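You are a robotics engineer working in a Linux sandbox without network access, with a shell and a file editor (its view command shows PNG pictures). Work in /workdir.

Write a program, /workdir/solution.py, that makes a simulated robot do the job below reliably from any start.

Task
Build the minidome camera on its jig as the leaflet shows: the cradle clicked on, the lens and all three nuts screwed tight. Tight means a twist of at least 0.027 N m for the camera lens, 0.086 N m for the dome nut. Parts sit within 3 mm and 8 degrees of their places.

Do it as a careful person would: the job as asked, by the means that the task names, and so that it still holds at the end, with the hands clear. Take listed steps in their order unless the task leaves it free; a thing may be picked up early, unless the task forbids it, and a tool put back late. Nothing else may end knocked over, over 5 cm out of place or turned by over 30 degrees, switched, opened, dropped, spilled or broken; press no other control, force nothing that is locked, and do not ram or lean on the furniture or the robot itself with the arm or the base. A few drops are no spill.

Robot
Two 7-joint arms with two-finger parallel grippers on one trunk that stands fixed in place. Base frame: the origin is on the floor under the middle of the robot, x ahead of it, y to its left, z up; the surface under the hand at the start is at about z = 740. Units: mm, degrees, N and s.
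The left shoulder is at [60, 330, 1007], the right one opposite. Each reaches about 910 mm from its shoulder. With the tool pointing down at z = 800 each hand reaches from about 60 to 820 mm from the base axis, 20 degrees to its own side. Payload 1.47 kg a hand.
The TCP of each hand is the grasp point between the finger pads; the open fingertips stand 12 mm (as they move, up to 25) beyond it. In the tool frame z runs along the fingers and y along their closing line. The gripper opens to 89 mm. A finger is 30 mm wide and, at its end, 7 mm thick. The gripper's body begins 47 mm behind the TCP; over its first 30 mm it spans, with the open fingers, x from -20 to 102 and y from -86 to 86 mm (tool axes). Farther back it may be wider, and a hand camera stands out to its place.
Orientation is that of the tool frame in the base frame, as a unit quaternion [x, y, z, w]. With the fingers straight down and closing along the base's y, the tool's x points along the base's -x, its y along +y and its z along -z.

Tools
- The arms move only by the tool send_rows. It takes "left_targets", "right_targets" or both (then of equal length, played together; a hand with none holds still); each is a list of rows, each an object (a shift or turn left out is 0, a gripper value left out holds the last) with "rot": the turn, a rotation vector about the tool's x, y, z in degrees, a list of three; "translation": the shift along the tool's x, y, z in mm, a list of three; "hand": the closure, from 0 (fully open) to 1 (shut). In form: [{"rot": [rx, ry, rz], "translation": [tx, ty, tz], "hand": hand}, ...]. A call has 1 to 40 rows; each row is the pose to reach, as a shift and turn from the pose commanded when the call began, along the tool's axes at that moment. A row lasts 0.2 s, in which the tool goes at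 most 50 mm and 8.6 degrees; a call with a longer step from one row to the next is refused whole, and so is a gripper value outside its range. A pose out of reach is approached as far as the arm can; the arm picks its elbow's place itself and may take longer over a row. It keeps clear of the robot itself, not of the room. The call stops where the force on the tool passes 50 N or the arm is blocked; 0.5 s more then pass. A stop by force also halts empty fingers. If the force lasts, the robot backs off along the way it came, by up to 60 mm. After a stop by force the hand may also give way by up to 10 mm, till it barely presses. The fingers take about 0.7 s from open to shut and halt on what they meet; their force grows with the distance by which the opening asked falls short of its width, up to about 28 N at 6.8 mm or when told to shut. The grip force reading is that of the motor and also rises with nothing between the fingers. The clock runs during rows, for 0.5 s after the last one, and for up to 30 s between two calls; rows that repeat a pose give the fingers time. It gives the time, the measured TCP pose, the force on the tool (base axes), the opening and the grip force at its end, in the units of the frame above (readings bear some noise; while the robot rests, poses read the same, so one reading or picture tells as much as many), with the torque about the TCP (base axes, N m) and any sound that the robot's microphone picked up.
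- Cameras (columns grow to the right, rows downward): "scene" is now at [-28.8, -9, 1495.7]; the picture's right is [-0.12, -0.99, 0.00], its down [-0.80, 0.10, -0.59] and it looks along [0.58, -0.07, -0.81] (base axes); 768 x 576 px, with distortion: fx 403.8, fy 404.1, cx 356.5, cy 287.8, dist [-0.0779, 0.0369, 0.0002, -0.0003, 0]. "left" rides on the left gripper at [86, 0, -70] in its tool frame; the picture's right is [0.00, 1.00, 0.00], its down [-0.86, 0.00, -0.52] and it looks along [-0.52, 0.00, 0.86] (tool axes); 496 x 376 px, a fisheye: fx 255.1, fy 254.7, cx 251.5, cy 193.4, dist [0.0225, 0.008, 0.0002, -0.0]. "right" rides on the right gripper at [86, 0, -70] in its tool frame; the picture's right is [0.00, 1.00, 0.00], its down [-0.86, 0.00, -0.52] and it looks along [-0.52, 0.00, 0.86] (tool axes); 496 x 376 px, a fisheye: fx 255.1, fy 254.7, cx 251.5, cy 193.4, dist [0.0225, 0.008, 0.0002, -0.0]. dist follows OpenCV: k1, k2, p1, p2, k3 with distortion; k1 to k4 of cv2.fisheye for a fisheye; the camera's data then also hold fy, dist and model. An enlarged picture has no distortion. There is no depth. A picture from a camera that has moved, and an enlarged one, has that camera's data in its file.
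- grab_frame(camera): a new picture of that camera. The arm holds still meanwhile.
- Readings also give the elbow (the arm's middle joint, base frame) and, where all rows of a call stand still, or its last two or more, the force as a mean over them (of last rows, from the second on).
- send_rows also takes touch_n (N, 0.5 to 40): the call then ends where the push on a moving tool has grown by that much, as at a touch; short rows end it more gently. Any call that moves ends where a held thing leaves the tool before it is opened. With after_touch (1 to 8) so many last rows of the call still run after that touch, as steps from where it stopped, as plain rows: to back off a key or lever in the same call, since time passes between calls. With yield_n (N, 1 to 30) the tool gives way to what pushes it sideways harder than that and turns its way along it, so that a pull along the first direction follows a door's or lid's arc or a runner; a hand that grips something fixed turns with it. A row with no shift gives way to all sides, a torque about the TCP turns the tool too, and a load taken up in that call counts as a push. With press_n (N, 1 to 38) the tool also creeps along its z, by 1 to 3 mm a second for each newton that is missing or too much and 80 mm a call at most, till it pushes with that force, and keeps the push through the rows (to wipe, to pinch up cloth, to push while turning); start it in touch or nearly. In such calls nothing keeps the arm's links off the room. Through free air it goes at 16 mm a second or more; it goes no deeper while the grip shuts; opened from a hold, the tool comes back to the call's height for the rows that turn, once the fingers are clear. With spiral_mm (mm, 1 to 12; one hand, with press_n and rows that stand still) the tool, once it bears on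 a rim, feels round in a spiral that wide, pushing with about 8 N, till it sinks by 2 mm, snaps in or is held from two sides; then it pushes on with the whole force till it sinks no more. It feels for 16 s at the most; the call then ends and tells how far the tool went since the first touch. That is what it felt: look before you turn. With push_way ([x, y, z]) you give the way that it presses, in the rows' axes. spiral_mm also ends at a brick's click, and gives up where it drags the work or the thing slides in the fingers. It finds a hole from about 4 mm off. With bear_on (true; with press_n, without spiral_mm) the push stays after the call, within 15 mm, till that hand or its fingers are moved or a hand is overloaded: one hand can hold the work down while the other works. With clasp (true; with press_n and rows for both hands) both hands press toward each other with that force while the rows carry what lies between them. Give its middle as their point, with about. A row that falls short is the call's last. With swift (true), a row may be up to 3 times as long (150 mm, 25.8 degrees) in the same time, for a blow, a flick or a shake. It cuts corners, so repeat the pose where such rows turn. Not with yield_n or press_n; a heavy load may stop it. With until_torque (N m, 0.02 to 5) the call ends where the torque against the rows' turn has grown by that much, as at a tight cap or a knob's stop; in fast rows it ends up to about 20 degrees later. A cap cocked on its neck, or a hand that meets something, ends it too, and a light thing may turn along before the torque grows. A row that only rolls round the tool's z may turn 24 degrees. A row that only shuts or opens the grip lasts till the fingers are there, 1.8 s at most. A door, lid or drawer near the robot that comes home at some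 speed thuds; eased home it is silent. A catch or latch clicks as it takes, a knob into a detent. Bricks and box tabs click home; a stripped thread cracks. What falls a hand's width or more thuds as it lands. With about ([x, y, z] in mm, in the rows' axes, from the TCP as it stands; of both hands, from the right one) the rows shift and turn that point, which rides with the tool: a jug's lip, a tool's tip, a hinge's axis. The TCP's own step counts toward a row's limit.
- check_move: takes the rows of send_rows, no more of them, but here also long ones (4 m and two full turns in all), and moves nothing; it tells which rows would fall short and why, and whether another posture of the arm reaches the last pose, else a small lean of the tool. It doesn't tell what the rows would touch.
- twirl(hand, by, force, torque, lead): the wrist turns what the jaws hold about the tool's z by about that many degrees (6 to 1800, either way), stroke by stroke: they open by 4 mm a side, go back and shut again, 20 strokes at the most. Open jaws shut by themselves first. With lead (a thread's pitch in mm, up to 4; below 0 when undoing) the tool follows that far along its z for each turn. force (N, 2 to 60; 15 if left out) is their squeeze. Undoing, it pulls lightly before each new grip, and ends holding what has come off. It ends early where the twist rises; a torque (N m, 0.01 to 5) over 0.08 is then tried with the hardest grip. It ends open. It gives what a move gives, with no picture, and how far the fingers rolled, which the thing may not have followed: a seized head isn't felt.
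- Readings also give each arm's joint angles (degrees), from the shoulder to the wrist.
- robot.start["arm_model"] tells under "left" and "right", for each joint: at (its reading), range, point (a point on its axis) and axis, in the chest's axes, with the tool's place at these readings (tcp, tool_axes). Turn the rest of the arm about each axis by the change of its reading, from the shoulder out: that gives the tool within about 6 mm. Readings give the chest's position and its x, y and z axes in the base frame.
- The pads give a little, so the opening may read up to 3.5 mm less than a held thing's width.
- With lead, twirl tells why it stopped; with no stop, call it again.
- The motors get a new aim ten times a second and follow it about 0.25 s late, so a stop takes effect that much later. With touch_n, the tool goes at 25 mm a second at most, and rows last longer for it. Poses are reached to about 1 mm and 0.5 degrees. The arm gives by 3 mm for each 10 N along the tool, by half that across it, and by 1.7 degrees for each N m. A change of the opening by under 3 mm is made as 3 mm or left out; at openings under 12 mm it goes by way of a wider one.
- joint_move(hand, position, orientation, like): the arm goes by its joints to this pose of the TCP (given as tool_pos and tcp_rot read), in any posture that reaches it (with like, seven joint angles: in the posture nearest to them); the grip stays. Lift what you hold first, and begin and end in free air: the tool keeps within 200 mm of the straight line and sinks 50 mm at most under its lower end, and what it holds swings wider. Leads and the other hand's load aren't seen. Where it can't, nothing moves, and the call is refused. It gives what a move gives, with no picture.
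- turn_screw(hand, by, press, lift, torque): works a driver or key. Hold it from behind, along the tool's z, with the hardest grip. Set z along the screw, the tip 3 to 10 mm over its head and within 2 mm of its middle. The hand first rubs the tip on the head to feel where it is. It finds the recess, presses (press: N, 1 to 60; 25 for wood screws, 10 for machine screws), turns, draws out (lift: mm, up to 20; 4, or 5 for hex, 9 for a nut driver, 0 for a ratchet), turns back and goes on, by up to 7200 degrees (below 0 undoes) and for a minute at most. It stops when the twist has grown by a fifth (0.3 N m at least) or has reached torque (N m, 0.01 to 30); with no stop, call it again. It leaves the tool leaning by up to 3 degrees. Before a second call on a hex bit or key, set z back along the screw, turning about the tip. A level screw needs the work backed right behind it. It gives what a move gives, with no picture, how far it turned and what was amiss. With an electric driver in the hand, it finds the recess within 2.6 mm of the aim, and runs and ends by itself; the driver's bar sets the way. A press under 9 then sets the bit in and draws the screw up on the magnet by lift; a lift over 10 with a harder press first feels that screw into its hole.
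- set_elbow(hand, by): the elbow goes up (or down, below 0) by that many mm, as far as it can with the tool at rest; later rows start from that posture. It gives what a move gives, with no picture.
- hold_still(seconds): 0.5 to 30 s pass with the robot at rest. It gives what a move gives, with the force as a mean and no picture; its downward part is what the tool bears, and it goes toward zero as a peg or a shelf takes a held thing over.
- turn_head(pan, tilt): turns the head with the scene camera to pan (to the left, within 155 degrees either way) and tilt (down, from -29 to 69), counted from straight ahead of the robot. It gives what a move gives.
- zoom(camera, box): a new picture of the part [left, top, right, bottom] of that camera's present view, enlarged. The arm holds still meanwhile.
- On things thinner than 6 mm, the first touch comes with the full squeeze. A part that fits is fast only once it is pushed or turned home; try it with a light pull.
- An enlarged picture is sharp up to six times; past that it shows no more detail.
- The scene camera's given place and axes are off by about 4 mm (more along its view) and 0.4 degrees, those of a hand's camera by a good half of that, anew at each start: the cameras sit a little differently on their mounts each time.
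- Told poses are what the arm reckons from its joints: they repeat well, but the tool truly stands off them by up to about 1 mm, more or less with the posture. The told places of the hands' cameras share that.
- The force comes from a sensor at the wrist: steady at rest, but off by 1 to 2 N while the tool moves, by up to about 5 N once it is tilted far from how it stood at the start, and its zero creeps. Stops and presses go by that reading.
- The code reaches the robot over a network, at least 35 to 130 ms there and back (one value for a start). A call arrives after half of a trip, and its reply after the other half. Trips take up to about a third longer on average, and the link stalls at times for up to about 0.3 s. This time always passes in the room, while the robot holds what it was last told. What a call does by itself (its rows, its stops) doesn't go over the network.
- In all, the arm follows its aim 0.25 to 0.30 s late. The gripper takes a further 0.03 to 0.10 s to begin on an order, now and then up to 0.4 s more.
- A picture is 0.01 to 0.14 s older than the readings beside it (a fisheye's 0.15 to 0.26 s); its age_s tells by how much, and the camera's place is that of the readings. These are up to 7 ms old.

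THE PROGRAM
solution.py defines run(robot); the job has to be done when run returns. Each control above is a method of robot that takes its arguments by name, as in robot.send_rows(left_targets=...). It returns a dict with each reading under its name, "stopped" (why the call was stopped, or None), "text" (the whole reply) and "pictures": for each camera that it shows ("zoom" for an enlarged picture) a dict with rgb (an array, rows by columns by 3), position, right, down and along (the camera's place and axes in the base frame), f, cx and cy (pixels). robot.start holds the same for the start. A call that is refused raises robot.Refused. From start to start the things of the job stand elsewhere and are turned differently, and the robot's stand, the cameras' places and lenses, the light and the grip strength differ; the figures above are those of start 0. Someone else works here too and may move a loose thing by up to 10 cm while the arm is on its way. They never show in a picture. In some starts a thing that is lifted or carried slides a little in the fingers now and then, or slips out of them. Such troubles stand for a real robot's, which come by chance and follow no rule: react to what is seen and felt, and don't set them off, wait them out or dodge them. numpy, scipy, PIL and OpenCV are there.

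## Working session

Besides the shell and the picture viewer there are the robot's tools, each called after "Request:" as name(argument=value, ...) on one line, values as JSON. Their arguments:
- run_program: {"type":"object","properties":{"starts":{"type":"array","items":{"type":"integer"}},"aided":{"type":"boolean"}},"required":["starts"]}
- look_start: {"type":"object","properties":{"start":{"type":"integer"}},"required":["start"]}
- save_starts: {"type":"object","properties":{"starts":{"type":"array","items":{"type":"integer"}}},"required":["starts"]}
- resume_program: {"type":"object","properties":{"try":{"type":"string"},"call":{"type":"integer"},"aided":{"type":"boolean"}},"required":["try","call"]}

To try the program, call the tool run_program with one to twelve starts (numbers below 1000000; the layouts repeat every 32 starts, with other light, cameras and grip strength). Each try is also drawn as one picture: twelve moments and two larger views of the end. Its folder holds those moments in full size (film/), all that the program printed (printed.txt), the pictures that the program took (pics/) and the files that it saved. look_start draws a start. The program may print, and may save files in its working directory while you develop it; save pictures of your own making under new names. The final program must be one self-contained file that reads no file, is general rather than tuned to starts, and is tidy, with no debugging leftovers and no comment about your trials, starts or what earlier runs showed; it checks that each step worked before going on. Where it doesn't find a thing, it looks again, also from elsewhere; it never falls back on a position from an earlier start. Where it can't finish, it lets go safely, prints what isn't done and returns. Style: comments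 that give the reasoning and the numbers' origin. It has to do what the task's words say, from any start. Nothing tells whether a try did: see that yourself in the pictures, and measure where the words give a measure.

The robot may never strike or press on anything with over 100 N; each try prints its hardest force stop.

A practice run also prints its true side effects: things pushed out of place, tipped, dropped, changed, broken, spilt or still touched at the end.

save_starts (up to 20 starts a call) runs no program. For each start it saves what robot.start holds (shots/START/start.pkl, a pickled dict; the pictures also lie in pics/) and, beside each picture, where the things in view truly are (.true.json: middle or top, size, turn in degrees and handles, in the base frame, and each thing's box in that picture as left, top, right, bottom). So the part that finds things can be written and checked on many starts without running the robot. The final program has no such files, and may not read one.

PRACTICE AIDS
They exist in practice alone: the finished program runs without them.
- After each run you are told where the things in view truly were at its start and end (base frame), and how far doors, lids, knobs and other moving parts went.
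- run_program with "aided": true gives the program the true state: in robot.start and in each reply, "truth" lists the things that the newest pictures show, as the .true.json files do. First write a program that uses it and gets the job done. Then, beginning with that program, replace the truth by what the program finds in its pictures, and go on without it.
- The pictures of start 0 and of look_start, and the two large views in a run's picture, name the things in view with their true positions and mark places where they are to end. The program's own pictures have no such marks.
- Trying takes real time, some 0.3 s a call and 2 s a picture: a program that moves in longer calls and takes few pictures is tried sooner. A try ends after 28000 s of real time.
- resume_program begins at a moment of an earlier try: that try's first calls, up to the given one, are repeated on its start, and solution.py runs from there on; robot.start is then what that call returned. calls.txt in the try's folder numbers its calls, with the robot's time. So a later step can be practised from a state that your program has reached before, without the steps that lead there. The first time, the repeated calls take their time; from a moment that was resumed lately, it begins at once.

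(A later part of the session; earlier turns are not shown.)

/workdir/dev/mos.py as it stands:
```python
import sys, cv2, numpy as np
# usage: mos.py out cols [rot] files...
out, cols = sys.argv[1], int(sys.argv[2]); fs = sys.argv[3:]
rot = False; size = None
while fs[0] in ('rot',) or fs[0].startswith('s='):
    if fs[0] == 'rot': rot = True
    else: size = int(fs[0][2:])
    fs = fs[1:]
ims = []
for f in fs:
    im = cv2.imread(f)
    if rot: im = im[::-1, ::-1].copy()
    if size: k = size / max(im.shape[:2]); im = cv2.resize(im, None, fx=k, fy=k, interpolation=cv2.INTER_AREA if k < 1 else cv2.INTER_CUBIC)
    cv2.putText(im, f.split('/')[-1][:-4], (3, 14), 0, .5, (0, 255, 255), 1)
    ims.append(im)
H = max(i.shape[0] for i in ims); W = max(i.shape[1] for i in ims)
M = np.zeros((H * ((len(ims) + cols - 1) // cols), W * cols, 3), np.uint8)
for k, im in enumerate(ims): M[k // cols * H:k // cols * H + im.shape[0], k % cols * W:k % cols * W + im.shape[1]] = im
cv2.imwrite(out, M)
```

```bash
cd /workdir; cat src/60_drive* dev/tap.py dev/build.py; cat dev/tail_near.py
```

```text
# ---------------------------------------------------------------- driving an arm

FULLY_OPEN = 88.8
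# The hand camera as it is meant to sit: at (86, 0, -70), pitched by 31.2 degrees toward the fingers.
CAMERA_MOUNT = shift(86, 0, -70) @ turn(y=-31.17) @ turn(z=90)
DOWN = turn(y=180)
TOUCHED = 'as was asked'       # words of the stop that tells of a touch; any other stop is trouble


class Trouble(Exception):
    """Something went wrong that a new look and a new try may mend."""


def closure(opening):
    return {'hand': float(np.clip(1 - opening / FULLY_OPEN, 0, 1))}


def between(start, end, mm=45.0, degrees=8.0):
    """Poses along the straight way; by default a little under the 50 mm and 8.6 degrees that a row may take."""
    step = gap(start, end)
    count = int(max(norm(step[:3]) / mm, norm(step[3:]) / degrees)) + 1
    return [nudged(start, step * k / count) for k in range(1, count + 1)]


class Arm:
    """One arm with its gripper and camera, and its latest readings."""

    def __init__(self, robot, side):
        self.robot, self.side = robot, side
        chest = shift(*robot.start['chest position'])
        chest[:3, :3] = np.array(robot.start['chest axes']).T
        self.chain = Chain(robot.start['arm_model'][side], chest)
        self.lens = View(robot.start['pictures'][side])
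        self.mount = CAMERA_MOUNT
        self.level = 0.0       # how much higher the tool truly is than the arm reckons
        self.parked = False
        self.load = None       # the thing in its fingers
        self.note(robot.start)
        self.aim = self.tool.copy()

    def note(self, reply):
        self.tool = raised(shift(*reply[self.side + '_tool_pos']), self.level)
        self.tool[:3, :3] = Rotation.from_quat(reply[self.side + '_tcp_rot']).as_matrix()
        self.joints = np.array(reply[self.side + '_joint angles'])
        self.force = np.array(reply[self.side + '_force'])
        self.torque = np.array(reply[self.side + '_ft_torque'])
        self.opening = reply[self.side + '_width']
        self.heard = reply.get('heard') or ''
        return reply['stopped']

    def follow(self, poses, opening=None, rest=0, **options):
        """Plays poses as rows, then rests for some rows more. Returns whether it ended at a touch."""
        return self.play([(pose, opening) for pose in [*poses, *[poses[-1]] * rest]], **options)

    def play(self, steps, **options):
        """Plays pairs of pose and opening (None: as it is) as rows.

        Rows count from the pose last commanded, which is kept as aim. The arm lands within some tenths of a
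        millimetre of it, differently each time, so correcting by the readings would only add to the scatter.
        The robot takes rows to a tenth of a millimetre and degree; unrounded, aim would drift away from it.
        """
        while steps:
            rows = []
            for pose, opening in steps[:40]:
                step = inverse(self.aim) @ pose
                if norm(rotvec(step)) > 170:      # near a half turn a rotation vector flips over
                    break
                rows.append({'translation': step[:3, 3].round(1).tolist(), 'rot': rotvec(step).round(1).tolist(),
                             **({} if opening is None else closure(opening))})
            stopped = self.note(self.robot.send_rows(**{self.side + '_targets': rows}, **options))
            last, steps = self.aim @ shift(*rows[-1]['translation']) @ turn(*rows[-1]['rot']), steps[len(rows):]
            touched = TOUCHED in (stopped or '')
            if touched:     # then the aim stays on its line, as far along as the tool got
                last = min(between(self.aim, last, mm=0.2), key=lambda pose: norm(gap(pose, self.tool)[:3]))
            elif stopped or 'press_n' in options:
                last = self.tool
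            self.settle(last)
            if touched:
                return True
            if stopped:
                raise Trouble(stopped)
        return False

    def settle(self, aim):
        """Takes note of the new aim, unless the arm has stayed short of it by more than its load explains."""
        self.aim = aim if norm(gap(aim, self.tool)) < 4 + 1.5 * norm(self.force) else self.tool.copy()

    def go(self, pose, opening=None, rest=1, mm=45.0, **options):
        return self.follow(between(self.aim, pose, mm), opening, rest, **options)

    def grip(self, *openings):
        self.play([(self.aim, opening) for opening in openings])

    def holds(self):
        """Whether the load is still between the fingers, whose pads give by up to 3.5 mm."""
        return self.load is not None and -3.5 < self.opening - self.load.kind.span(inverse(self.load.held)) < 1.5

    def feel(self, pose, force=4.0, mm=1.5):
        """Goes on slowly to the pose or until the way is barred; a mere graze or a quirk of the sensor isn't that."""
        for _ in range(5):
            before = self.tool
            if not self.go(pose, mm=mm, touch_n=force) or norm(gap(before, self.tool)[:3]) < 0.7:
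                break

    def posture(self, pose):
        """The plainest posture at a pose."""
        for joints in self.chain.postures(pose):
            return joints
        raise Trouble(f'the {self.side} arm does not reach {pose[:3, 3].round()}')

    def jump(self, joints):
        pose = self.chain.pose(joints)
        stopped = self.note(self.robot.joint_move(
            hand=self.side, position=pose[:3, 3].tolist(), like=joints.tolist(),
            orientation=Rotation.from_matrix(pose[:3, :3]).as_quat().tolist()))
        self.settle(raised(pose, self.level))
        if stopped:
            raise Trouble(stopped)

    def look(self, point, radius):
        """An enlarged picture of a ball. The camera's told place is rounded, so it is reckoned from the tool."""
        window = self.lens.window(point, radius, self.tool @ self.mount)
        view = View(self.robot.zoom(camera=self.side, box=window)['pictures']['zoom'])
        self.tool[:3, :3] = view.pose[:3, :3] @ self.mount[:3, :3].T
        view.pose = self.tool @ self.mount
        return view

    def calibrate(self):
        """Finds where the camera truly sits (some mm off its place) from how it sees the open fingers."""
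        self.grip(FULLY_OPEN)
        view = self.look(carry(self.tool, [0, 0, -3]), 62)
        view.pose, view.silhouettes, view.grain = np.eye(4), True, 3 * view.grain
        tool = inverse(CAMERA_MOUNT)
        tool, support = locate(view, fingers(FULLY_OPEN), [shift(z=z) @ tool for z in np.arange(-12, 13, 1.5)], 11,
                               [2, 2, 2, 0, 0, 1], moved(knuckles(FULLY_OPEN), tool), keep=6)
        if support > 0.6:
            self.mount = inverse(tool)
        return support > 0.6

    def hand_solids(self):
        return moved(fingers(self.opening) + knuckles(self.opening), self.tool)


# ---- development taps (not part of the final program)
import pickle, time, traceback, os, io
import builtins, re
_log = open('log.txt', 'w')
def print(*a):
    builtins.print(*a, file=_log, flush=True); line = ' '.join(map(str, a))
    if re.match('Trouble|CRASH|END|Not done|The camera|Stopped|   DROP', line) and not re.search('left the tool|on purpose' if 'DROP' in globals() else 'XXX', line): builtins.print(line.replace('; the commanded pose is now the measured one', '')[:900 if 'CRASH' in line else 110])
np.set_printoptions(precision=2, suppress=True, linewidth=200)
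class Tap:
    def __init__(self, robot, first=0):
        self.real, self.start, self.Refused, self.n, self.last, self.truth, self.t = robot, robot.start, robot.Refused, first, None, None, 0
    def __getattr__(self, name):
        def call(**k):
            if time.time() - T0 > LIMIT: raise Enough
            o = getattr(self.real, name)(**k); self.n += 1; self.t = o.get('t', self.t)
            if name in ('zoom', 'grab_frame'):
                self.truth = o.get('truth'); return o
            h = k.get('hand') or ('left' if 'left_targets' in k else 'right')
            rows = k.get(h + '_targets'); extra = {a: b for a, b in k.items() if not a.endswith('targets') and a not in ('hand', 'position', 'orientation', 'like')}
            what = '%d rows%s' % (len(rows), ' hand %.2f' % rows[-1]['hand'] if 'hand' in rows[-1] else '') if rows else name
            dq = ' dq %.0f' % np.abs(np.array(o[h + '_joint angles']) - k['like']).max() if 'like' in k else ''
            print('  %3d %5.0fs %s %s %s%s -> %s F%s Tz%.3f w%.1f/%.0f %s' % (self.n, o['t'], h[0], what, extra or '', dq, o[h + '_tool_pos'], o[h + '_force'], o[h + '_ft_torque'][2], o[h + '_width'], o[h + '_finger_force'], (o['stopped'] or '').replace('the force on the tool changed by as much as was asked; the commanded pose now lies on the row\'s line, as far along as the tool got', 'TOUCH')[:150]), *['%s=%s' % (a, b) for a, b in o.items() if a.replace(h + '_', '') not in KNOWN and not a.startswith(('left_', 'right_', 'left j', 'right j', 'stopped'))])
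            self.last = o
            return o
        return call
KNOWN = 'stopped,text,t,tool_pos,tcp_rot,force,ft_torque,width,finger_force,joint angles,elbow,chest position,chest axes,head pan, tilt,pictures,truth'.split(',') + ['head pan, tilt']
NAMES = {id(k.solids): k.name.split()[-1] if k is not INFRARED else 'ir' for k in ORDER}; NAMES[id(JIG)] = 'jig'; NAMES[id(CLOSED)] = 'closed'
NOSCREW, LIMIT = False, 3000
SHOTS, TAP, KEEP, STOP, T0, _depth, _seen = {}, [], False, 99, time.time(), [0], []
def _record(view, solids, before, pose, blockers, **more):
    name = NAMES.get(id(solids), 'hood'); n = TAP[0].n
    im = SHOTS.setdefault(n, np.ascontiguousarray((255 * (view.rgb[::-1, ::-1, ::-1] / 255.) ** .7).astype(np.uint8)))
    for old in [k for k in SHOTS if k < n]: del SHOTS[old]
    t = Trace(view, solids, pose, blockers, 7); t.match(pose, 1.5)
    for p, w, o in zip(t.pixels, t.weight, t.offset):
        cv2.circle(im, tuple(np.round((view.size - 1 - p) * 16).astype(int)), 16, (0, 255, 0) if w > 0 and abs(o) < 1.2 else (0, 0, 255), -1, cv2.LINE_AA, 4)
    cv2.putText(im, str(n), (4, 24), 0, .8, (255, 0, 255), 2); cv2.imwrite('o%03d.jpg' % n, im)
    if KEEP: pickle.dump(dict(rgb=view.rgb, pose=view.pose, focus=view.focus, centre=view.centre, name=name, at=pose, before=before, blockers=[(s.profile, s.at, s.core, s.square) for s in blockers], **more), open('v%03d_%s.pkl' % (n, name), 'wb'))
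_sight, _locate, _fit = sight, locate, fit
def sight(view, solids, pose, distance, blockers, *a, **k):
    _depth[0] += 1; out = _sight(view, solids, pose, distance, blockers, *a, **k); _depth[0] -= 1
    if _depth[0]: _seen.append(('L', out[1], out[2], solids)); return out
    _record(view, solids, pose, out[1], blockers)
    print('      sight %d %s %s moved %s rise %.2f sup %.2f' % (TAP[0].n, NAMES.get(id(solids)), out[0][:3, 3], gap(pose, out[0])[[0, 1, 5]], out[1][2, 3] - pose[2, 3], out[2])); return out
def locate(view, solids, *a, **k):
    _depth[0] += 1; out = _locate(view, solids, *a, **k); _depth[0] -= 1
    if not _depth[0] and view.silhouettes: print('      calibrate %.2f %s' % (out[1], gap(inverse(CAMERA_MOUNT), out[0])))
    return out
def fit(view, solids, pose, spread, *a, **k):
    out = _fit(view, solids, pose, spread, *a, **k)
    if _depth[0] == 1: _seen.append(('F', *out))
    return out
_hunt = Hunt.best
def best(*a):
    _depth[0] += 1; out = _hunt(*a); _depth[0] -= 1
    if out[0] is not None: _seen.append(('S', *out))
    return out
Hunt.best = best
_blots = blots
def blots(stencil, kind, near):
    out = _blots(stencil, kind, near); print('      blots %d' % TAP[0].n, np.round(out).tolist())
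    cv2.imwrite('b%03d.jpg' % TAP[0].n, np.hstack([stencil.rgb[::-1, ::-1, ::-1], np.uint8(stencil.smooth * 250)[::-1, ::-1]])); return out
_observe = Thing.observe
def observe(self, view, distance, blockers, rests=(), stencil=None):
    before, state, c0 = self.pose.copy(), dict(sure=self.sure, level=self.level, bias=self.bias, held=self.held, rests=rests, distance=distance), time.process_time(); _seen.clear()
    _depth[0] += 1; ok = _observe(self, view, distance, blockers, rests, stencil); _depth[0] -= 1
    _depth[0] += 2; _record(view, max(_seen, key=lambda s: s[2] if s[0] == 'L' else -1)[3], before, slid(view, self.pose, self.middle(), self.bias) if ok else max(_seen, key=lambda s: s[2])[1], blockers, **state); _depth[0] -= 2
    print('      see %d %s %s %s%s %s moved %s | %s | %.1fs' % (TAP[0].n, NAMES[id(self.kind.solids)], 'held' if self.held is not None else 'loose' if len(rests) else 'set', 'ok' if ok else 'MISSING', '' if self.level else ' ASKEW %.1f' % lean_of(self.pose), self.pose[:3, 3], gap(before, self.pose)[[0, 1, 2, 5]],
          ' '.join('%s %.2f z%+.1f' % (w, s, p[2, 3] - before[2, 3]) + (' l%.1f' % lean_of(inverse(before) @ p) if w != 'L' else '') for w, p, s, *_ in _seen), time.process_time() - c0))
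    return ok
Thing.observe = observe
KINDS = {k.name: k for k in ORDER}
class _P(pickle.Pickler):
    def persistent_id(self, o): return o.name if isinstance(o, Kind) else None
class _U(pickle.Unpickler):
    def persistent_load(self, name): return KINDS[name]
def save_state(job, name):
    b = job.bench; d = dict(n=TAP[0].n, jig=b.jig, wall=b.wall, loose=[vars(t) for t in b.loose], built=[vars(t) for t in b.built], corr=job.correction, pan=job.pan, arms=[(a.mount, a.level, a.parked) for a in job.arms])
    if name.startswith('0'): d.update(settled=b.settled, fixtures=[(h, m.astype(np.float16)) for h, m in b.fixtures], start={k: v for k, v in TAP[0].start.items() if k != 'truth'})
    _P(open('state_%s.pkl' % name, 'wb')).dump(d)
def read_state(folder, name):
    import glob
    d = _U(open(glob.glob('/workdir/runs/%s/state_0*.pkl' % folder.split('+')[0])[0], 'rb')).load(); d.update(_U(open('/workdir/runs/%s/state_%s.pkl' % (folder.split('+')[-1], name), 'rb')).load())
    return d
def fill_state(job, d):
    def thing(v): t = Thing(v['kind'], v['pose']); vars(t).update(v); return t
    b = job.bench; b.jig, b.wall, b.fixtures, b.survey = d['jig'], d['wall'], [(h, m.astype(float)) for h, m in d['fixtures']], True
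    b.settled = d.get('settled'); b.loose, b.built, job.correction, job.pan, job.stale = [thing(v) for v in d['loose']], [thing(v) for v in d['built']], d['corr'], d['pan'], True
    for a, m in zip(job.arms, d['arms']): a.mount, a.level, a.parked = m
def load_state(robot, folder, name):
    d = read_state(folder, name); tap = Tap(robot, d['n']); now = robot.start; tap.start = d['start']; TAP[:] = [tap]; job = Job(tap); fill_state(job, d)
    o = now if 'right_tool_pos' in now else tap.hold_still(seconds=0.5)
    for a in job.arms: a.note(o); a.aim = a.tool.copy()
    return job
class Enough(Exception): pass
_persist = Job.persist
def persist(self, step, *details):
    b = self.bench
    if step.__name__ == 'mount':
        if len(b.built) >= STOP: save_state(self, '%d_stop' % len(b.built)); raise Enough
        save_state(self, '%d_%s' % (len(b.built), NAMES[id(details[0].solids)]))
    print('==', step.__name__, *[NAMES[id(getattr(d, 'kind', d).solids)] if isinstance(d, (Thing, Kind)) else getattr(d, 'side', d) for d in details], 'after call', TAP[0].n, 't %.0f real %.0f' % (TAP[0].t, time.time() - T0))
    if step.__name__ == 'screw' and details[0].kind is NUT and NOSCREW: return
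    out = _persist(self, step, *details)
    if step.__name__ == 'feel_bench': print('   level %.2f' % details[0].level)
    return out
Job.persist = persist
_stock = Bench.take_stock
def take_stock(self, views):
    _stock(self, views); print('   stock', ' '.join('%s%s(%.0f,%.0f)' % (NAMES[id(t.kind.solids)], '' if t.sure else '?', *t.pose[:2, 3]) for t in self.loose), 'MISSING' * (len(self.loose) + len(self.built) < 12), 'wall %.0f' % self.wall)
    im = (self.survey.rgb * .8).astype(np.uint8)
    for (h, m), c in zip(self.fixtures, ((0, 255, 0), (255, 255, 0), (255, 0, 0))): im[(m == 0) ^ ndimage.binary_erosion(m == 0, iterations=2)] = c
    cv2.imwrite('map%03d.jpg' % TAP[0].n, im[::-1, ::-1, ::-1])
Bench.take_stock = take_stock
_lower = Job.lower
def lower(self, arm, goal, height):
    h = _lower(self, arm, goal, height); print('      lowered to %.1f' % h); return h
Job.lower = lower
_twist = Strokes.twist
def twist(self):
    t = _twist(self); print('        twist %.3f at %.0f' % (t, self.angle)); return t
Strokes.twist = twist
_best_plan, _best_stance = best_plan, best_stance
def best_plan(arm, space, thing, *a, **k):
    t0 = time.process_time(); p = _best_plan(arm, space, thing, *a, **k)
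    if p: print('   plan', arm.side, 'tilt %.0f' % lean_of(p.hold @ DOWN), '%.1fs' % (time.process_time() - t0), 'yaw', round(yaw_of(thing.pose @ p.hold @ DOWN)), '->', round(yaw_of(p.goal @ p.hold @ DOWN)), 'goal', p.goal[:3, 3], p.joints.round(), 'lenient' * bool(p.lenience))
    return p
def best_stance(arm, space, pose, *a, **k):
    p = _best_stance(arm, space, pose, *a, **k)
    if p: print('   stance', arm.side, 'tilt %.0f' % lean_of(p.hold @ DOWN), 'swing', p.swing, 'yaw', round(yaw_of(pose @ p.hold @ DOWN)), p.joints.round())
    return p
_run = run
def run(robot):
    global T0
    T0 = time.time(); TAP.append(Tap(robot))
    try: _run(TAP[0])
    except Enough: pass
    except Exception: print('CRASH', traceback.format_exc()[-900:])
    print('END t %.0f real %.0f' % (TAP[0].t, time.time() - T0))
import sys, glob, os
os.chdir(os.path.dirname(os.path.abspath(__file__)) + '/..')
text = ''.join(open(f).read() for f in sorted(glob.glob('src/[0-9]*.py'))).rstrip('\n') + '\n'
for f in sys.argv[1:]: text += '\n\n' + open(f).read()
compile(text, 'solution.py', 'exec')
open('solution.py', 'w').write(text); print(text.count('\n'), 'lines')
KEEP = True
NOSCREW = True
# practice only: lets the load go near the work, as a slip would
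import random
DROP, _dropped, SEED, DROPPED, STEP_LIMIT = 0.8, {}, 1, ORDER[1:], 560
_bring = Job.bring
def bring(self, arm, end):
    thing = arm.load; n = _dropped.get(thing.kind.name, 0)
    if not _dropped: random.seed(int(TAP[0].start['right_tool_pos'][0] * 10) + SEED); _dropped['x'] = 1
    if n < (3 if thing.kind is NUT else 1) and thing.kind in DROPPED and norm(end[:2, 3] - self.bench.jig[:2, 3]) < 70:
        _dropped[thing.kind.name] = n + 1
        if random.random() < DROP:
            way = carrying(self.bench.space(thing), thing, inverse(thing.held), end)
            fine = [p for a, b in zip(way, way[1:]) for p in between(a, b, mm=8)]
            at = random.choice([p for p in fine if norm(p[:2, 3] - self.bench.jig[:2, 3]) < 72 and norm(p[:2, 3] - end[:2, 3]) > 3] or fine[-1:])
            k = int(np.argmin([norm(gap(p, at)[:3]) for p in way]))
            poses = [p @ inverse(thing.held) for p in [*way[:k + 1], at]]
            print('   DROP', thing.kind.name, 'at', (at[:3, 3] - self.bench.jig[:3, 3]).round())
            try: arm.play([(p, None) for p in poses] + [(poses[-1], min(thing.kind.width + 5, FULLY_OPEN))] * 4 + [(poses[-1], 0)])
            finally: thing.pose = arm.tool @ thing.held
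            raise Trouble('dropped on purpose')
    return _bring(self, arm, end)
Job.bring = bring
_persist2 = Job.persist
def persist(self, step, *details):
    global LIMIT
    LIMIT = time.time() - T0 + STEP_LIMIT
    return _persist2(self, step, *details)
Job.persist = persist
```

```bash
cd /workdir; grep -v -E "^ +[0-9]+ +[0-9]+s " runs/044_start44/log.txt | cut -c1-230 | sed -n '/== mount ir/,$p' | head -70
```

```text
== mount ir after call 424 t 780 real 1054
   plan right tilt 0 0.1s yaw -159 -> -150 goal [647.05 -39.6  793.1 ] [  7. -18.  13. 153.   6.  45.  -5.] 
      see 427 ir loose ok [ 367.71 -215.89  740.  ] moved [-3.19 -0.01  0.   -0.18] | L 0.93 z+0.5 F 0.93 z+0.5 l0.2 | 0.6s
      see 429 ir loose ok [ 367.3  -216.32  740.  ] moved [-0.41 -0.43  0.    0.04] | L 0.93 z+0.4 F 0.93 z+0.5 l0.2 | 0.6s
   DROP infrared ring at [-14.  -8.  77.]
Trouble: dropped on purpose
   stock cover(662,-212) ir(587,-74) nut(757,-346) nut(608,-409) nut(434,-194) hood(533,-211)  wall -480
   plan right tilt 0 0.1s yaw -155 -> -155 goal [500. -40. 740.] [26. 25. -0. 98.  0. 57.  1.] 
      see 449 ir loose ok ASKEW 179.5 [586.77 -72.97 760.64] moved [-0.4   0.8   8.64  0.02] | L 0.50 z+0.7 F 0.50 z+0.6 l0.4 S 0.50 z+0.6 l0.4 S 0.13 z+5.0 l74.5 S 0.79 z+8.5 l179.5 | 19.2s
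   plan right tilt 165 0.1s yaw 31 -> 135 goal [494.28 -34.23 761.46] [ 38.  13. -13. 122.   9.  31. 168.] 
      see 452 ir loose ok ASKEW 179.7 [587.27 -73.33 760.58] moved [ 0.49 -0.37 -0.06 -3.11] | L 0.70 z+0.2 F 0.70 z+0.1 l0.7 S 0.44 z-7.8 l179.3 S 0.38 z-1.2 l81.5 S 0.71 z+0.1 l0.7 S 0.44 z-7.9 l179.3 S 0.25 z+8.9 l129.2 S 0.23 
      see 454 ir loose ok ASKEW 179.7 [587.43 -73.12 760.59] moved [ 0.16  0.21  0.01 -0.36] | L 0.64 z+0.2 F 0.65 z+0.2 l0.0 S 0.41 z-7.8 l180.0 S 0.30 z-0.2 l108.4 S 0.65 z+0.1 l0.0 S 0.40 z-7.8 l180.0 S 0.21 z-2.4 l119.8 S 0.19
      lowered to -1.4
   stock cover(662,-212) ir(515,-51) nut(757,-346) nut(608,-409) nut(434,-194) hood(533,-211)  wall -481
   plan right tilt 0 0.1s yaw 116 -> 120 goal [647.05 -39.6  793.1 ] [ 32.  19.  -0. 111.   0.  51.  96.] 
      see 480 ir loose ok ASKEW 179.7 [514.21 -49.39 748.58] moved [-0.61  1.36  8.58  0.05] | L 0.50 z+0.5 F 0.50 z+0.4 l0.3 S 0.50 z+0.4 l0.3 S 0.22 z+19.2 l75.4 S 0.78 z+8.4 l179.7 | 12.6s
   plan right tilt 165 0.1s yaw -83 -> 135 goal [454.31 -74.29 761.44] [ 41.  27.  -1.  97. -13.  65. -51.] 
      see 483 ir loose ok ASKEW 179.9 [513.67 -50.12 748.54] moved [-0.54 -0.72 -0.04 -3.15] | L 0.80 z-0.1 F 0.80 z-0.2 l0.3 | 0.5s
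      see 485 ir loose ok ASKEW 179.8 [513.81 -50.18 748.56] moved [ 0.14 -0.06  0.02  2.35] | L 0.73 z-0.1 F 0.72 z-0.1 l0.1 | 0.5s
      lowered to -0.5
   stock cover(662,-212) ir(469,-86) nut(757,-346) nut(608,-409) nut(434,-194) hood(533,-211)  wall -481
   plan right tilt 0 0.1s yaw 118 -> 120 goal [647.05 -39.6  793.1 ] [ 31.   9.  -0. 124.   0.  47.  93.] 
      see 511 ir loose ok ASKEW 179.7 [467.77 -85.14 748.6 ] moved [-1.21  1.1   8.6   0.05] | L 0.52 z+0.4 F 0.51 z+0.5 l0.3 S 0.51 z+0.5 l0.3 S 0.21 z+20.1 l77.3 S 0.79 z+8.4 l179.7 | 13.3s
   plan right tilt 165 0.1s yaw 169 -> 135 goal [494.28 -34.29 761.44] [ 24.  22.   1. 104.   9.  66.  31.] 
      see 514 ir loose ok ASKEW 179.7 [467.58 -85.15 748.58] moved [-0.19 -0.01 -0.01  6.65] | L 0.73 z+0.0 F 0.73 z-0.3 l0.3 | 0.5s
      see 516 ir loose ok ASKEW 179.7 [467.42 -85.27 748.59] moved [ -0.16  -0.12   0.01 -10.55] | L 0.70 z-0.3 F 0.70 z-0.3 l0.1 S 0.44 z-8.2 l179.9 S 0.31 z+4.1 l101.5 S 0.71 z-0.3 l0.1 S 0.45 z-8.2 l179.9 S 0.20 z+0.4 l130.8 | 
      lowered to -0.2
   stock cover(662,-212) ir(513,-52) nut(757,-346) nut(608,-409) nut(434,-194) hood(533,-211)  wall -481
   plan right tilt 0 0.1s yaw 116 -> 120 goal [647.05 -39.6  793.1 ] [ 32.  18.  -0. 111.   0.  51.  95.] 
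END t 1064 real 1615
```

```bash
cd /workdir; grep -v -E "^ +[0-9]+ +[0-9]+s " runs/044_start45/log.txt | cut -c1-230 | sed -n '/== mount hood/,$p' | head -90
```

```text
== mount hood after call 567 t 918 real 1257
   plan right tilt 0 0.1s yaw 179 -> -166 goal [ 646.14 -139.41  801.1 ] [-1. 31. -0. 92.  0. 57. -0.] 
      see 570 hood loose ok [ 663.45 -342.09  740.  ] moved [2.26 1.28 0.   0.  ] | L 0.89 z+1.1 F 0.88 z+1.1 l0.2 | 0.2s
      see 572 hood loose ok [ 662.96 -342.26  740.  ] moved [-0.49 -0.17  0.    0.  ] | L 0.85 z+0.8 F 0.86 z+0.8 l0.2 | 0.2s
   DROP lens hood at [  0. -28.  77.]
Trouble: dropped on purpose
   stock cover(471,-500) nut(770,-550) nut(717,-281) nut(582,-261) hood(729,-175)  wall -585
Trouble: no way to take the lens hood
   stock cover(471,-500) nut(770,-550) nut(717,-281) nut(582,-261) hood?(729,-175)  wall -585
      blots 602 [[716.0, -167.0, 745.0], [591.0, -101.0, 745.0]]
      see 603 hood loose ok ASKEW 0.2 [ 718.   -173.14  752.04] moved [ 2.45 -6.06 12.04  0.  ] | L 0.34 z+5.7 F 0.87 z+13.2 l0.2 | 0.3s
   plan right tilt 0 0.0s yaw -61 -> -61 goal [ 640. -300.  740.] [  13.   47.   -0.   62.   -0.   70. -105.] 
      see 606 hood loose ok ASKEW 0.2 [ 718.13 -173.3   752.04] moved [ 0.13 -0.16  0.    0.  ] | L 0.96 z+1.1 F 0.91 z+1.1 l0.5 | 0.3s
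      see 608 hood loose ok ASKEW 0.4 [ 718.41 -173.88  752.08] moved [ 0.28 -0.58  0.04 -0.  ] | L 0.84 z+0.9 F 0.83 z+1.1 l0.5 | 0.3s
      lowered to 0.1
   plan right tilt 0 0.1s yaw -91 -> -76 goal [ 646.14 -139.41  801.1 ] [  3.  27.  -0.  98.   0.  55. -86.] 
      see 623 hood loose ok [ 640.02 -299.33  740.  ] moved [0.02 0.67 0.   0.  ] | L 0.92 z+1.1 F 0.90 z+1.1 l0.2 | 0.1s
      see 625 hood loose ok [ 640.22 -299.84  740.  ] moved [ 0.2  -0.51  0.    0.  ] | L 0.81 z+0.9 F 0.81 z+1.0 l0.3 | 0.1s
      see 630 hood held ok [ 645.67 -138.09  826.  ] moved [-0.05  0.55  0.    0.  ] | L 0.58 z-0.7 L 0.66 z-0.2 L 0.65 z+0.6 L 0.63 z+1.4 L 0.48 z+4.3 L 0.40 z+3.0 F 0.62 z-0.4 l0.3 S 0.63 z-0.4 l0.3 | 1.4s
      sight 630 lens [ 646.69 -140.25  794.6 ] moved [ 0.55 -0.84  0.  ] rise 3.85 sup 0.64
      lowered to 2.6
      see 635 hood set ok [ 646.66 -140.31  801.1 ] moved [-0.04 -0.05  0.    0.  ] | L 0.91 z+0.9 F 0.91 z+1.0 l0.3 | 0.3s
== mount cover after call 636 t 999 real 1359
   plan right tilt 0 0.2s yaw -126 -> -166 goal [ 648.09 -138.13  768.  ] [-22.   2.  -0. 130.  -0.  47. -77.] 
      see 639 cover loose ok [ 477.36 -497.98  740.  ] moved [6.08 1.84 0.   0.14] | L 0.88 z+0.5 F 0.89 z+0.4 l0.2 | 0.4s
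      see 641 cover loose ok [ 477.03 -498.15  740.  ] moved [-0.33 -0.17  0.   -0.01] | L 0.86 z+0.5 F 0.87 z+0.5 l0.1 | 0.4s
   DROP dome cover at [-12. -21.  77.]
Trouble: dropped on purpose
   stock nut(770,-550) nut(717,-281) nut(582,-261) cover?(543,-182)  wall -585
      see 661 cover loose MISSING [ 543.22 -182.09  740.  ] moved [0. 0. 0. 0.] | L 0.31 z-2.2 F 0.29 z-1.9 l2.3 S 0.39 z-0.9 l1.1 S 0.33 z+60.7 l74.6 S 0.27 z+50.8 l175.3 S 0.33 z+13.1 l8.7 S 0.35 z+33.0 l55.8 | 39.9s
      see 665 cover loose MISSING ASKEW 0.1 [ 636.38 -162.22  752.  ] moved [0. 0. 0. 0.] | L 0.41 z+3.0 F 0.50 z+3.9 l11.0 S 0.22 z+1.3 l17.8 S 0.34 z+45.8 l74.6 S 0.48 z+50.8 l177.3 S 0.31 z+11.5 l11.0 S 0.41 z+16.3 l30.5 S 0.43
      see 669 cover loose MISSING [ 543.22 -182.09  740.  ] moved [0. 0. 0. 0.] | L 0.30 z-0.5 F 0.36 z-2.3 l8.2 S 0.37 z-0.6 l5.5 S 0.34 z+54.8 l72.7 S 0.29 z+53.2 l178.4 S 0.35 z-2.9 l6.0 S 0.36 z+25.0 l30.2 | 43.4s
      see 673 cover loose MISSING ASKEW 0.0 [ 648.32 -140.75  752.  ] moved [0. 0. 0. 0.] | L 0.39 z-5.4 F 0.61 z-6.4 l13.9 S 0.21 z+7.4 l4.5 S 0.36 z+39.7 l69.0 S 0.48 z+51.2 l176.9 S 0.17 z+9.2 l2.9 S 0.38 z+37.7 l61.1 S 0.46 z+
      see 680 cover loose MISSING [ 521.88 -185.9   740.  ] moved [0. 0. 0. 0.] | L 0.40 z-3.2 F 0.41 z-4.8 l5.1 S 0.43 z+3.4 l4.6 S 0.32 z+64.9 l71.6 S 0.32 z+51.8 l170.7 S 0.40 z-1.5 l4.0 S 0.50 z+36.1 l59.6 | 26.0s
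      see 687 cover loose MISSING [ 517.86 -186.18  740.  ] moved [0. 0. 0. 0.] | L 0.38 z-6.4 F 0.44 z-7.4 l3.0 S 0.43 z-2.9 l5.1 S 0.32 z+64.6 l71.3 S 0.33 z+52.3 l171.6 S 0.43 z+4.2 l8.3 S 0.41 z+22.6 l27.2 | 25.1s
      see 696 cover loose MISSING [ 505.52 -187.35  740.  ] moved [0. 0. 0. 0.] | L 0.47 z-1.8 F 0.47 z+0.7 l3.3 S 0.48 z+0.9 l3.6 S 0.36 z+60.3 l71.7 S 0.43 z+59.0 l173.2 S 0.45 z+21.6 l11.7 S 0.50 z+36.2 l59.4 | 25.7s
END t 1260 real 1928
```

```bash
cd /workdir; cat /tmp/d6.py; python3 dev/mos.py pics/a.png 3 s=460 runs/044_start45/o687.jpg runs/044_start45/o696.jpg runs/044_start43/o160.jpg runs/044_start43/o202.jpg runs/044_start41/o196.jpg runs/044_start41/o245.jpg
```

```text
__file__='/workdir/dev/lib.py'
exec(open('dev/lib.py').read())
import sys
_h=Hunt.best
def best(self,place,within,yaws,leans,heights):
    c=time.process_time(); o=_h(self,place,within,yaws,leans,heights)
    if o[0] is not None and (o[1]>0.4 or '-v' in sys.argv): print('   hunt',place.round(),within,np.round(leans),'->',carry(o[0],[0,0,self.kind.height/2]).round(),'lean %.0f %.2f col %.2f %.1fs'%(lean_of(o[0]),o[1],self.credit(o[0]),time.process_time()-c))
    return o
Hunt.best=best
ims=[]
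for c in sys.argv[1:]:
    if c[0]=='-': continue
    v,d,bl=load_view('runs/%s.pkl'%c); k=KK[d['name']]; t=Thing(k,d['before'].copy(),level=d['level']); print(c); t.pose[2,3]=min(t.pose[2,3],752) if '-l' in sys.argv else t.pose[2,3]; c0=time.process_time()
    st=stencil_of(v,k,alike_in(bl,k)); t.sure=d.get('sure',d['distance']<20); ok=t.observe(v,d['distance'],bl,new_rests(d['rests']),st); pickle.dump(t.pose,open('/tmp/%s.pkl'%d['name'],'wb')) if ok and '-s' in sys.argv else 0; print(ok,t.middle(),'lean %.0f'%lean_of(t.pose),'%.0fs'%(time.process_time()-c0))
    ims+=[draw(v,[(k.solids,t.pose,bl)] if ok else []), np.uint8(st.smooth*200) if st else v.rgb]
mosaic([cv2.resize(i,(400,400)) for i in ims],4,'pics/a.png')
```

View /workdir/pics/a.png

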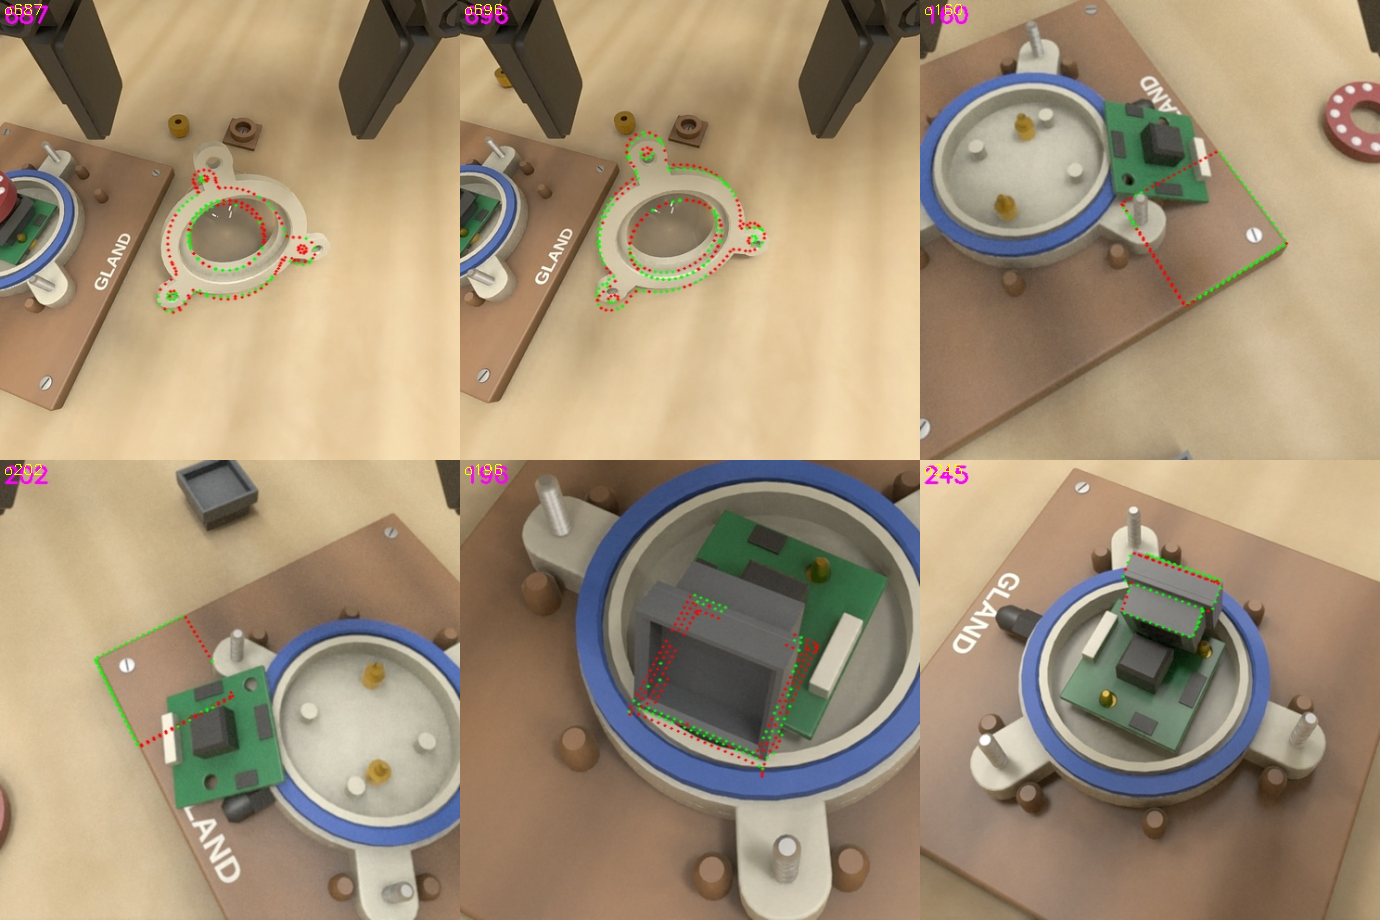

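```bash
cd /workdir; grep -v -E "^ +[0-9]+ +[0-9]+s " runs/044_start43/log.txt | cut -c1-330 | sed -n '/== mount board/,$p' | head -30; grep -v -E "^ +[0-9]+ +[0-9]+s " runs/044_start41/log.txt | cut -c1-330 | sed -n '/== mount cradle/,$p' | head -30
```

```text
== mount board after call 133 t 223 real 289
   plan left tilt 0 0.1s yaw 178 -> 0 goal [648.19 -39.47 764.  ] [ -2. -25.   0. 158.  -0.  47.  -4.] 
      see 137 board loose ok [363.61 342.18 740.  ] moved [ 0.45  0.99  0.   -0.5 ] | L 0.87 z-1.7 F 0.91 z-0.0 l1.1 | 0.4s
      see 139 board loose ok [363.49 341.82 740.  ] moved [-0.12 -0.36  0.    0.23] | L 0.89 z-1.0 F 0.87 z-0.4 l0.6 | 0.4s
   DROP camera board at [-35.  44.  45.]
Trouble: dropped on purpose
   stock cover(750,-222) ir(502,10) nut(444,-6) nut(523,-216) nut(591,-166) cradle(660,95) block(644,305) hood(570,-303) lens(796,-24) MISSING wall -482
      see 160 board loose MISSING ASKEW 0.1 [615.29   4.68 752.  ] moved [0. 0. 0. 0.] | L 0.21 z-4.3 F 0.19 z-5.0 l1.5 S 0.43 z+10.3 l16.1 S 0.34 z+17.2 l74.1 S 0.57 z+2.6 l171.3 S 0.14 z+12.2 l18.4 S 0.43 z+8.3 l30.8 S 0.34 z+20.1 l3.7 S 0.44 z+47.1 l74.8 S 0.59 z+24.2 l178.1 S 0.29 z+28.0 l9.7 S 0.36 z+29.4 l43.8 | 112.0s
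      see 165 board loose MISSING ASKEW 0.0 [650.23 -38.9  752.  ] moved [0. 0. 0. 0.] | L 0.16 z+0.8 F 0.13 z-5.2 l5.7 S 0.02 z-2.3 l0.9 S 0.35 z+25.6 l90.7 S 0.34 z+17.0 l172.3 S 0.24 z+16.4 l12.3 S 0.21 z+9.4 l65.1 S 0.29 z+39.3 l1.6 S 0.34 z+50.7 l89.7 S 0.46 z+23.3 l172.3 S 0.29 z+38.5 l7.9 S 0.31 z+39.7 l61.9 | 85.3s
Trouble: the camera board is nowhere to be seen
   stock cover(750,-222) ir(502,10) nut(523,-216) nut(444,-6) nut(591,-166) cradle(660,95) block(644,305) hood(570,-303) lens(796,-24) MISSING wall -482
      see 202 board loose MISSING ASKEW 0.1 [615.29   4.68 752.  ] moved [0. 0. 0. 0.] | L 0.24 z+1.7 F 0.20 z+3.4 l8.6 S 0.52 z+8.3 l19.4 S 0.40 z+8.1 l92.5 S 0.60 z-4.5 l178.4 S 0.18 z-2.4 l14.9 S 0.29 z+22.4 l26.9 S 0.39 z+10.9 l7.4 S 0.34 z+30.6 l92.4 S 0.57 z+20.0 l179.8 S 0.26 z+39.4 l4.8 S 0.35 z+40.7 l60.8 | 99.6s
      see 207 board loose MISSING ASKEW 0.0 [650.23 -38.9  752.  ] moved [0. 0. 0. 0.] | L 0.44 z-1.2 F 0.34 z-1.8 l1.5 S 0.05 z-4.1 l2.6 S 0.35 z+15.2 l72.9 S 0.21 z+15.7 l172.0 S 0.15 z+10.7 l4.1 S 0.32 z+9.4 l57.6 S 0.29 z+24.0 l7.3 S 0.50 z+33.5 l73.4 S 0.37 z+36.3 l171.5 S 0.29 z+42.9 l15.0 S 0.50 z+32.4 l62.3 | 87.5s
END t 412 real 932
== mount cradle after call 169 t 288 real 363
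   plan left tilt 0 0.1s yaw 132 -> 90 goal [647.58 -39.25 766.  ] [  5.  13.   0. 117.  -0.  50. -43.] 
      see 173 cradle loose ok [566.44 288.84 740.  ] moved [ 1.08  3.71  0.   -0.45] | L 0.91 z+0.4 F 0.91 z+0.5 l0.1 | 0.3s
      see 175 cradle loose ok [566.42 289.4  740.  ] moved [-0.02  0.56  0.    0.04] | L 0.85 z+0.8 F 0.86 z+0.8 l0.2 | 0.3s
   DROP sensor cradle at [-4.  6. 45.]
Trouble: dropped on purpose
   stock cover(722,-195) ir(610,-359) nut(617,-275) nut(771,-74) nut(587,-197) block(572,183) hood(801,-295) lens(682,-286) MISSING wall -482
      blots 195 [[656.0, -21.0, 761.0], [592.0, -185.0, 761.0]]
      see 196 cradle loose MISSING ASKEW 0.2 [655.64 -21.36 752.  ] moved [0. 0. 0. 0.] | L 0.35 z-2.8 F 0.36 z-0.7 l2.1 S 0.14 z+4.7 l9.8 S 0.18 z+15.5 l68.0 S 0.10 z+26.7 l172.8 S 0.12 z+3.3 l18.8 S 0.20 z+9.4 l31.6 S 0.18 z+13.9 l3.3 S 0.26 z+26.2 l74.1 S 0.22 z+44.7 l176.7 S 0.21 z+17.7 l16.8 S 0.21 z+32.0 l27.4 | 51.4s
      see 197 cradle loose MISSING ASKEW 0.2 [ 592.05 -185.3   752.  ] moved [0. 0. 0. 0.] | L 0.21 z-3.9 F 0.20 z-6.0 l0.7 S 0.12 z-14.6 l0.6 S 0.38 z+34.8 l90.0 S 0.19 z+16.6 l179.3 S 0.11 z-11.2 l10.5 S 0.26 z+21.6 l60.5 | 13.2s
      see 198 cradle loose MISSING ASKEW 0.2 [645.99 -32.67 752.  ] moved [0. 0. 0. 0.] | L 0.35 z+3.3 F 0.38 z-0.0 l3.3 S 0.15 z+2.7 l6.6 S 0.25 z+18.6 l84.1 S 0.21 z+16.3 l178.7 S 0.02 z-5.6 l28.4 S 0.25 z+12.0 l67.6 S 0.26 z+26.7 l4.2 S 0.42 z+26.2 l74.4 S 0.34 z+37.8 l172.7 S 0.27 z+15.5 l22.1 S 0.38 z+22.9 l65.5 | 44.5s
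      blots 201 [[655.0, -20.0, 762.0], [594.0, -191.0, 762.0]]
      see 202 cradle loose MISSING ASKEW 0.0 [655.08 -20.21 752.  ] moved [0. 0. 0. 0.] | L 0.40 z-2.2 F 0.38 z-2.4 l1.0 S 0.09 z+2.3 l4.9 S 0.21 z+17.7 l79.1 S 0.08 z+16.3 l178.4 S 0.13 z+6.1 l20.1 S 0.18 z+5.7 l28.4 S 0.19 z+11.4 l9.0 S 0.21 z+39.0 l89.7 S 0.23 z+45.1 l175.5 S 0.20 z+14.3 l11.2 S 0.22 z+23.8 l61.0 | 43.7s
      see 203 cradle loose MISSING ASKEW 0.0 [ 594.09 -190.78  752.  ] moved [0. 0. 0. 0.] | L 0.18 z-0.7 F 0.19 z+0.9 l1.4 S 0.11 z-13.5 l2.1 S 0.38 z+40.8 l90.2 S 0.18 z+4.1 l178.0 S 0.11 z-11.9 l4.7 S 0.27 z+18.8 l63.0 | 12.3s
      see 204 cradle loose MISSING ASKEW 0.0 [649.55 -39.07 752.  ] moved [0. 0. 0. 0.] | L 0.36 z+4.8 F 0.38 z+7.1 l6.0 S 0.20 z+4.1 l7.7 S 0.35 z+23.0 l93.3 S 0.17 z+26.8 l174.2 S 0.20 z+2.8 l18.7 S 0.27 z+23.4 l61.1 S 0.25 z+25.9 l3.1 S 0.50 z+34.4 l81.7 S 0.30 z+50.0 l177.0 S 0.26 z+20.8 l20.7 S 0.29 z+48.2 l31.8 | 47.1s
Trouble: the sensor cradle is nowhere to be seen
   stock cover(722,-195) ir(610,-359) nut(617,-275) nut(771,-74) nut(587,-197) block(572,183) hood(800,-295) lens(682,-286) MISSING wall -482
      blots 240 []
      see 241 cradle loose MISSING ASKEW 0.2 [645.99 -32.67 752.  ] moved [0. 0. 0. 0.] | L 0.38 z-2.6 F 0.43 z-1.2 l5.6 S 0.10 z+5.0 l4.8 S 0.46 z+22.6 l56.9 S 0.16 z+30.8 l178.4 S 0.17 z+6.6 l24.3 S 0.33 z+26.7 l58.5 S 0.26 z+29.7 l3.9 S 0.44 z+31.6 l82.6 S 0.23 z+39.5 l179.5 S 0.30 z+32.8 l27.2 S 0.35 z+49.3 l61.4 | 48.0s
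      blots 244 []
      see 245 cradle loose MISSING ASKEW 0.0 [649.55 -39.07 752.  ] moved [0. 0. 0. 0.] | L 0.29 z+4.2 F 0.27 z+3.5 l7.2 S 0.07 z+3.7 l7.4 S 0.44 z+21.7 l55.1 S 0.24 z+27.6 l174.1 S 0.19 z+11.0 l26.0 S 0.31 z+27.7 l60.1 S 0.27 z+38.7 l4.1 S 0.40 z+37.8 l88.4 S 0.26 z+43.5 l176.1 S 0.28 z+31.6 l19.8 S 0.36 z+29.0 l60.0 | 43.2s
END t 552 real 956
```

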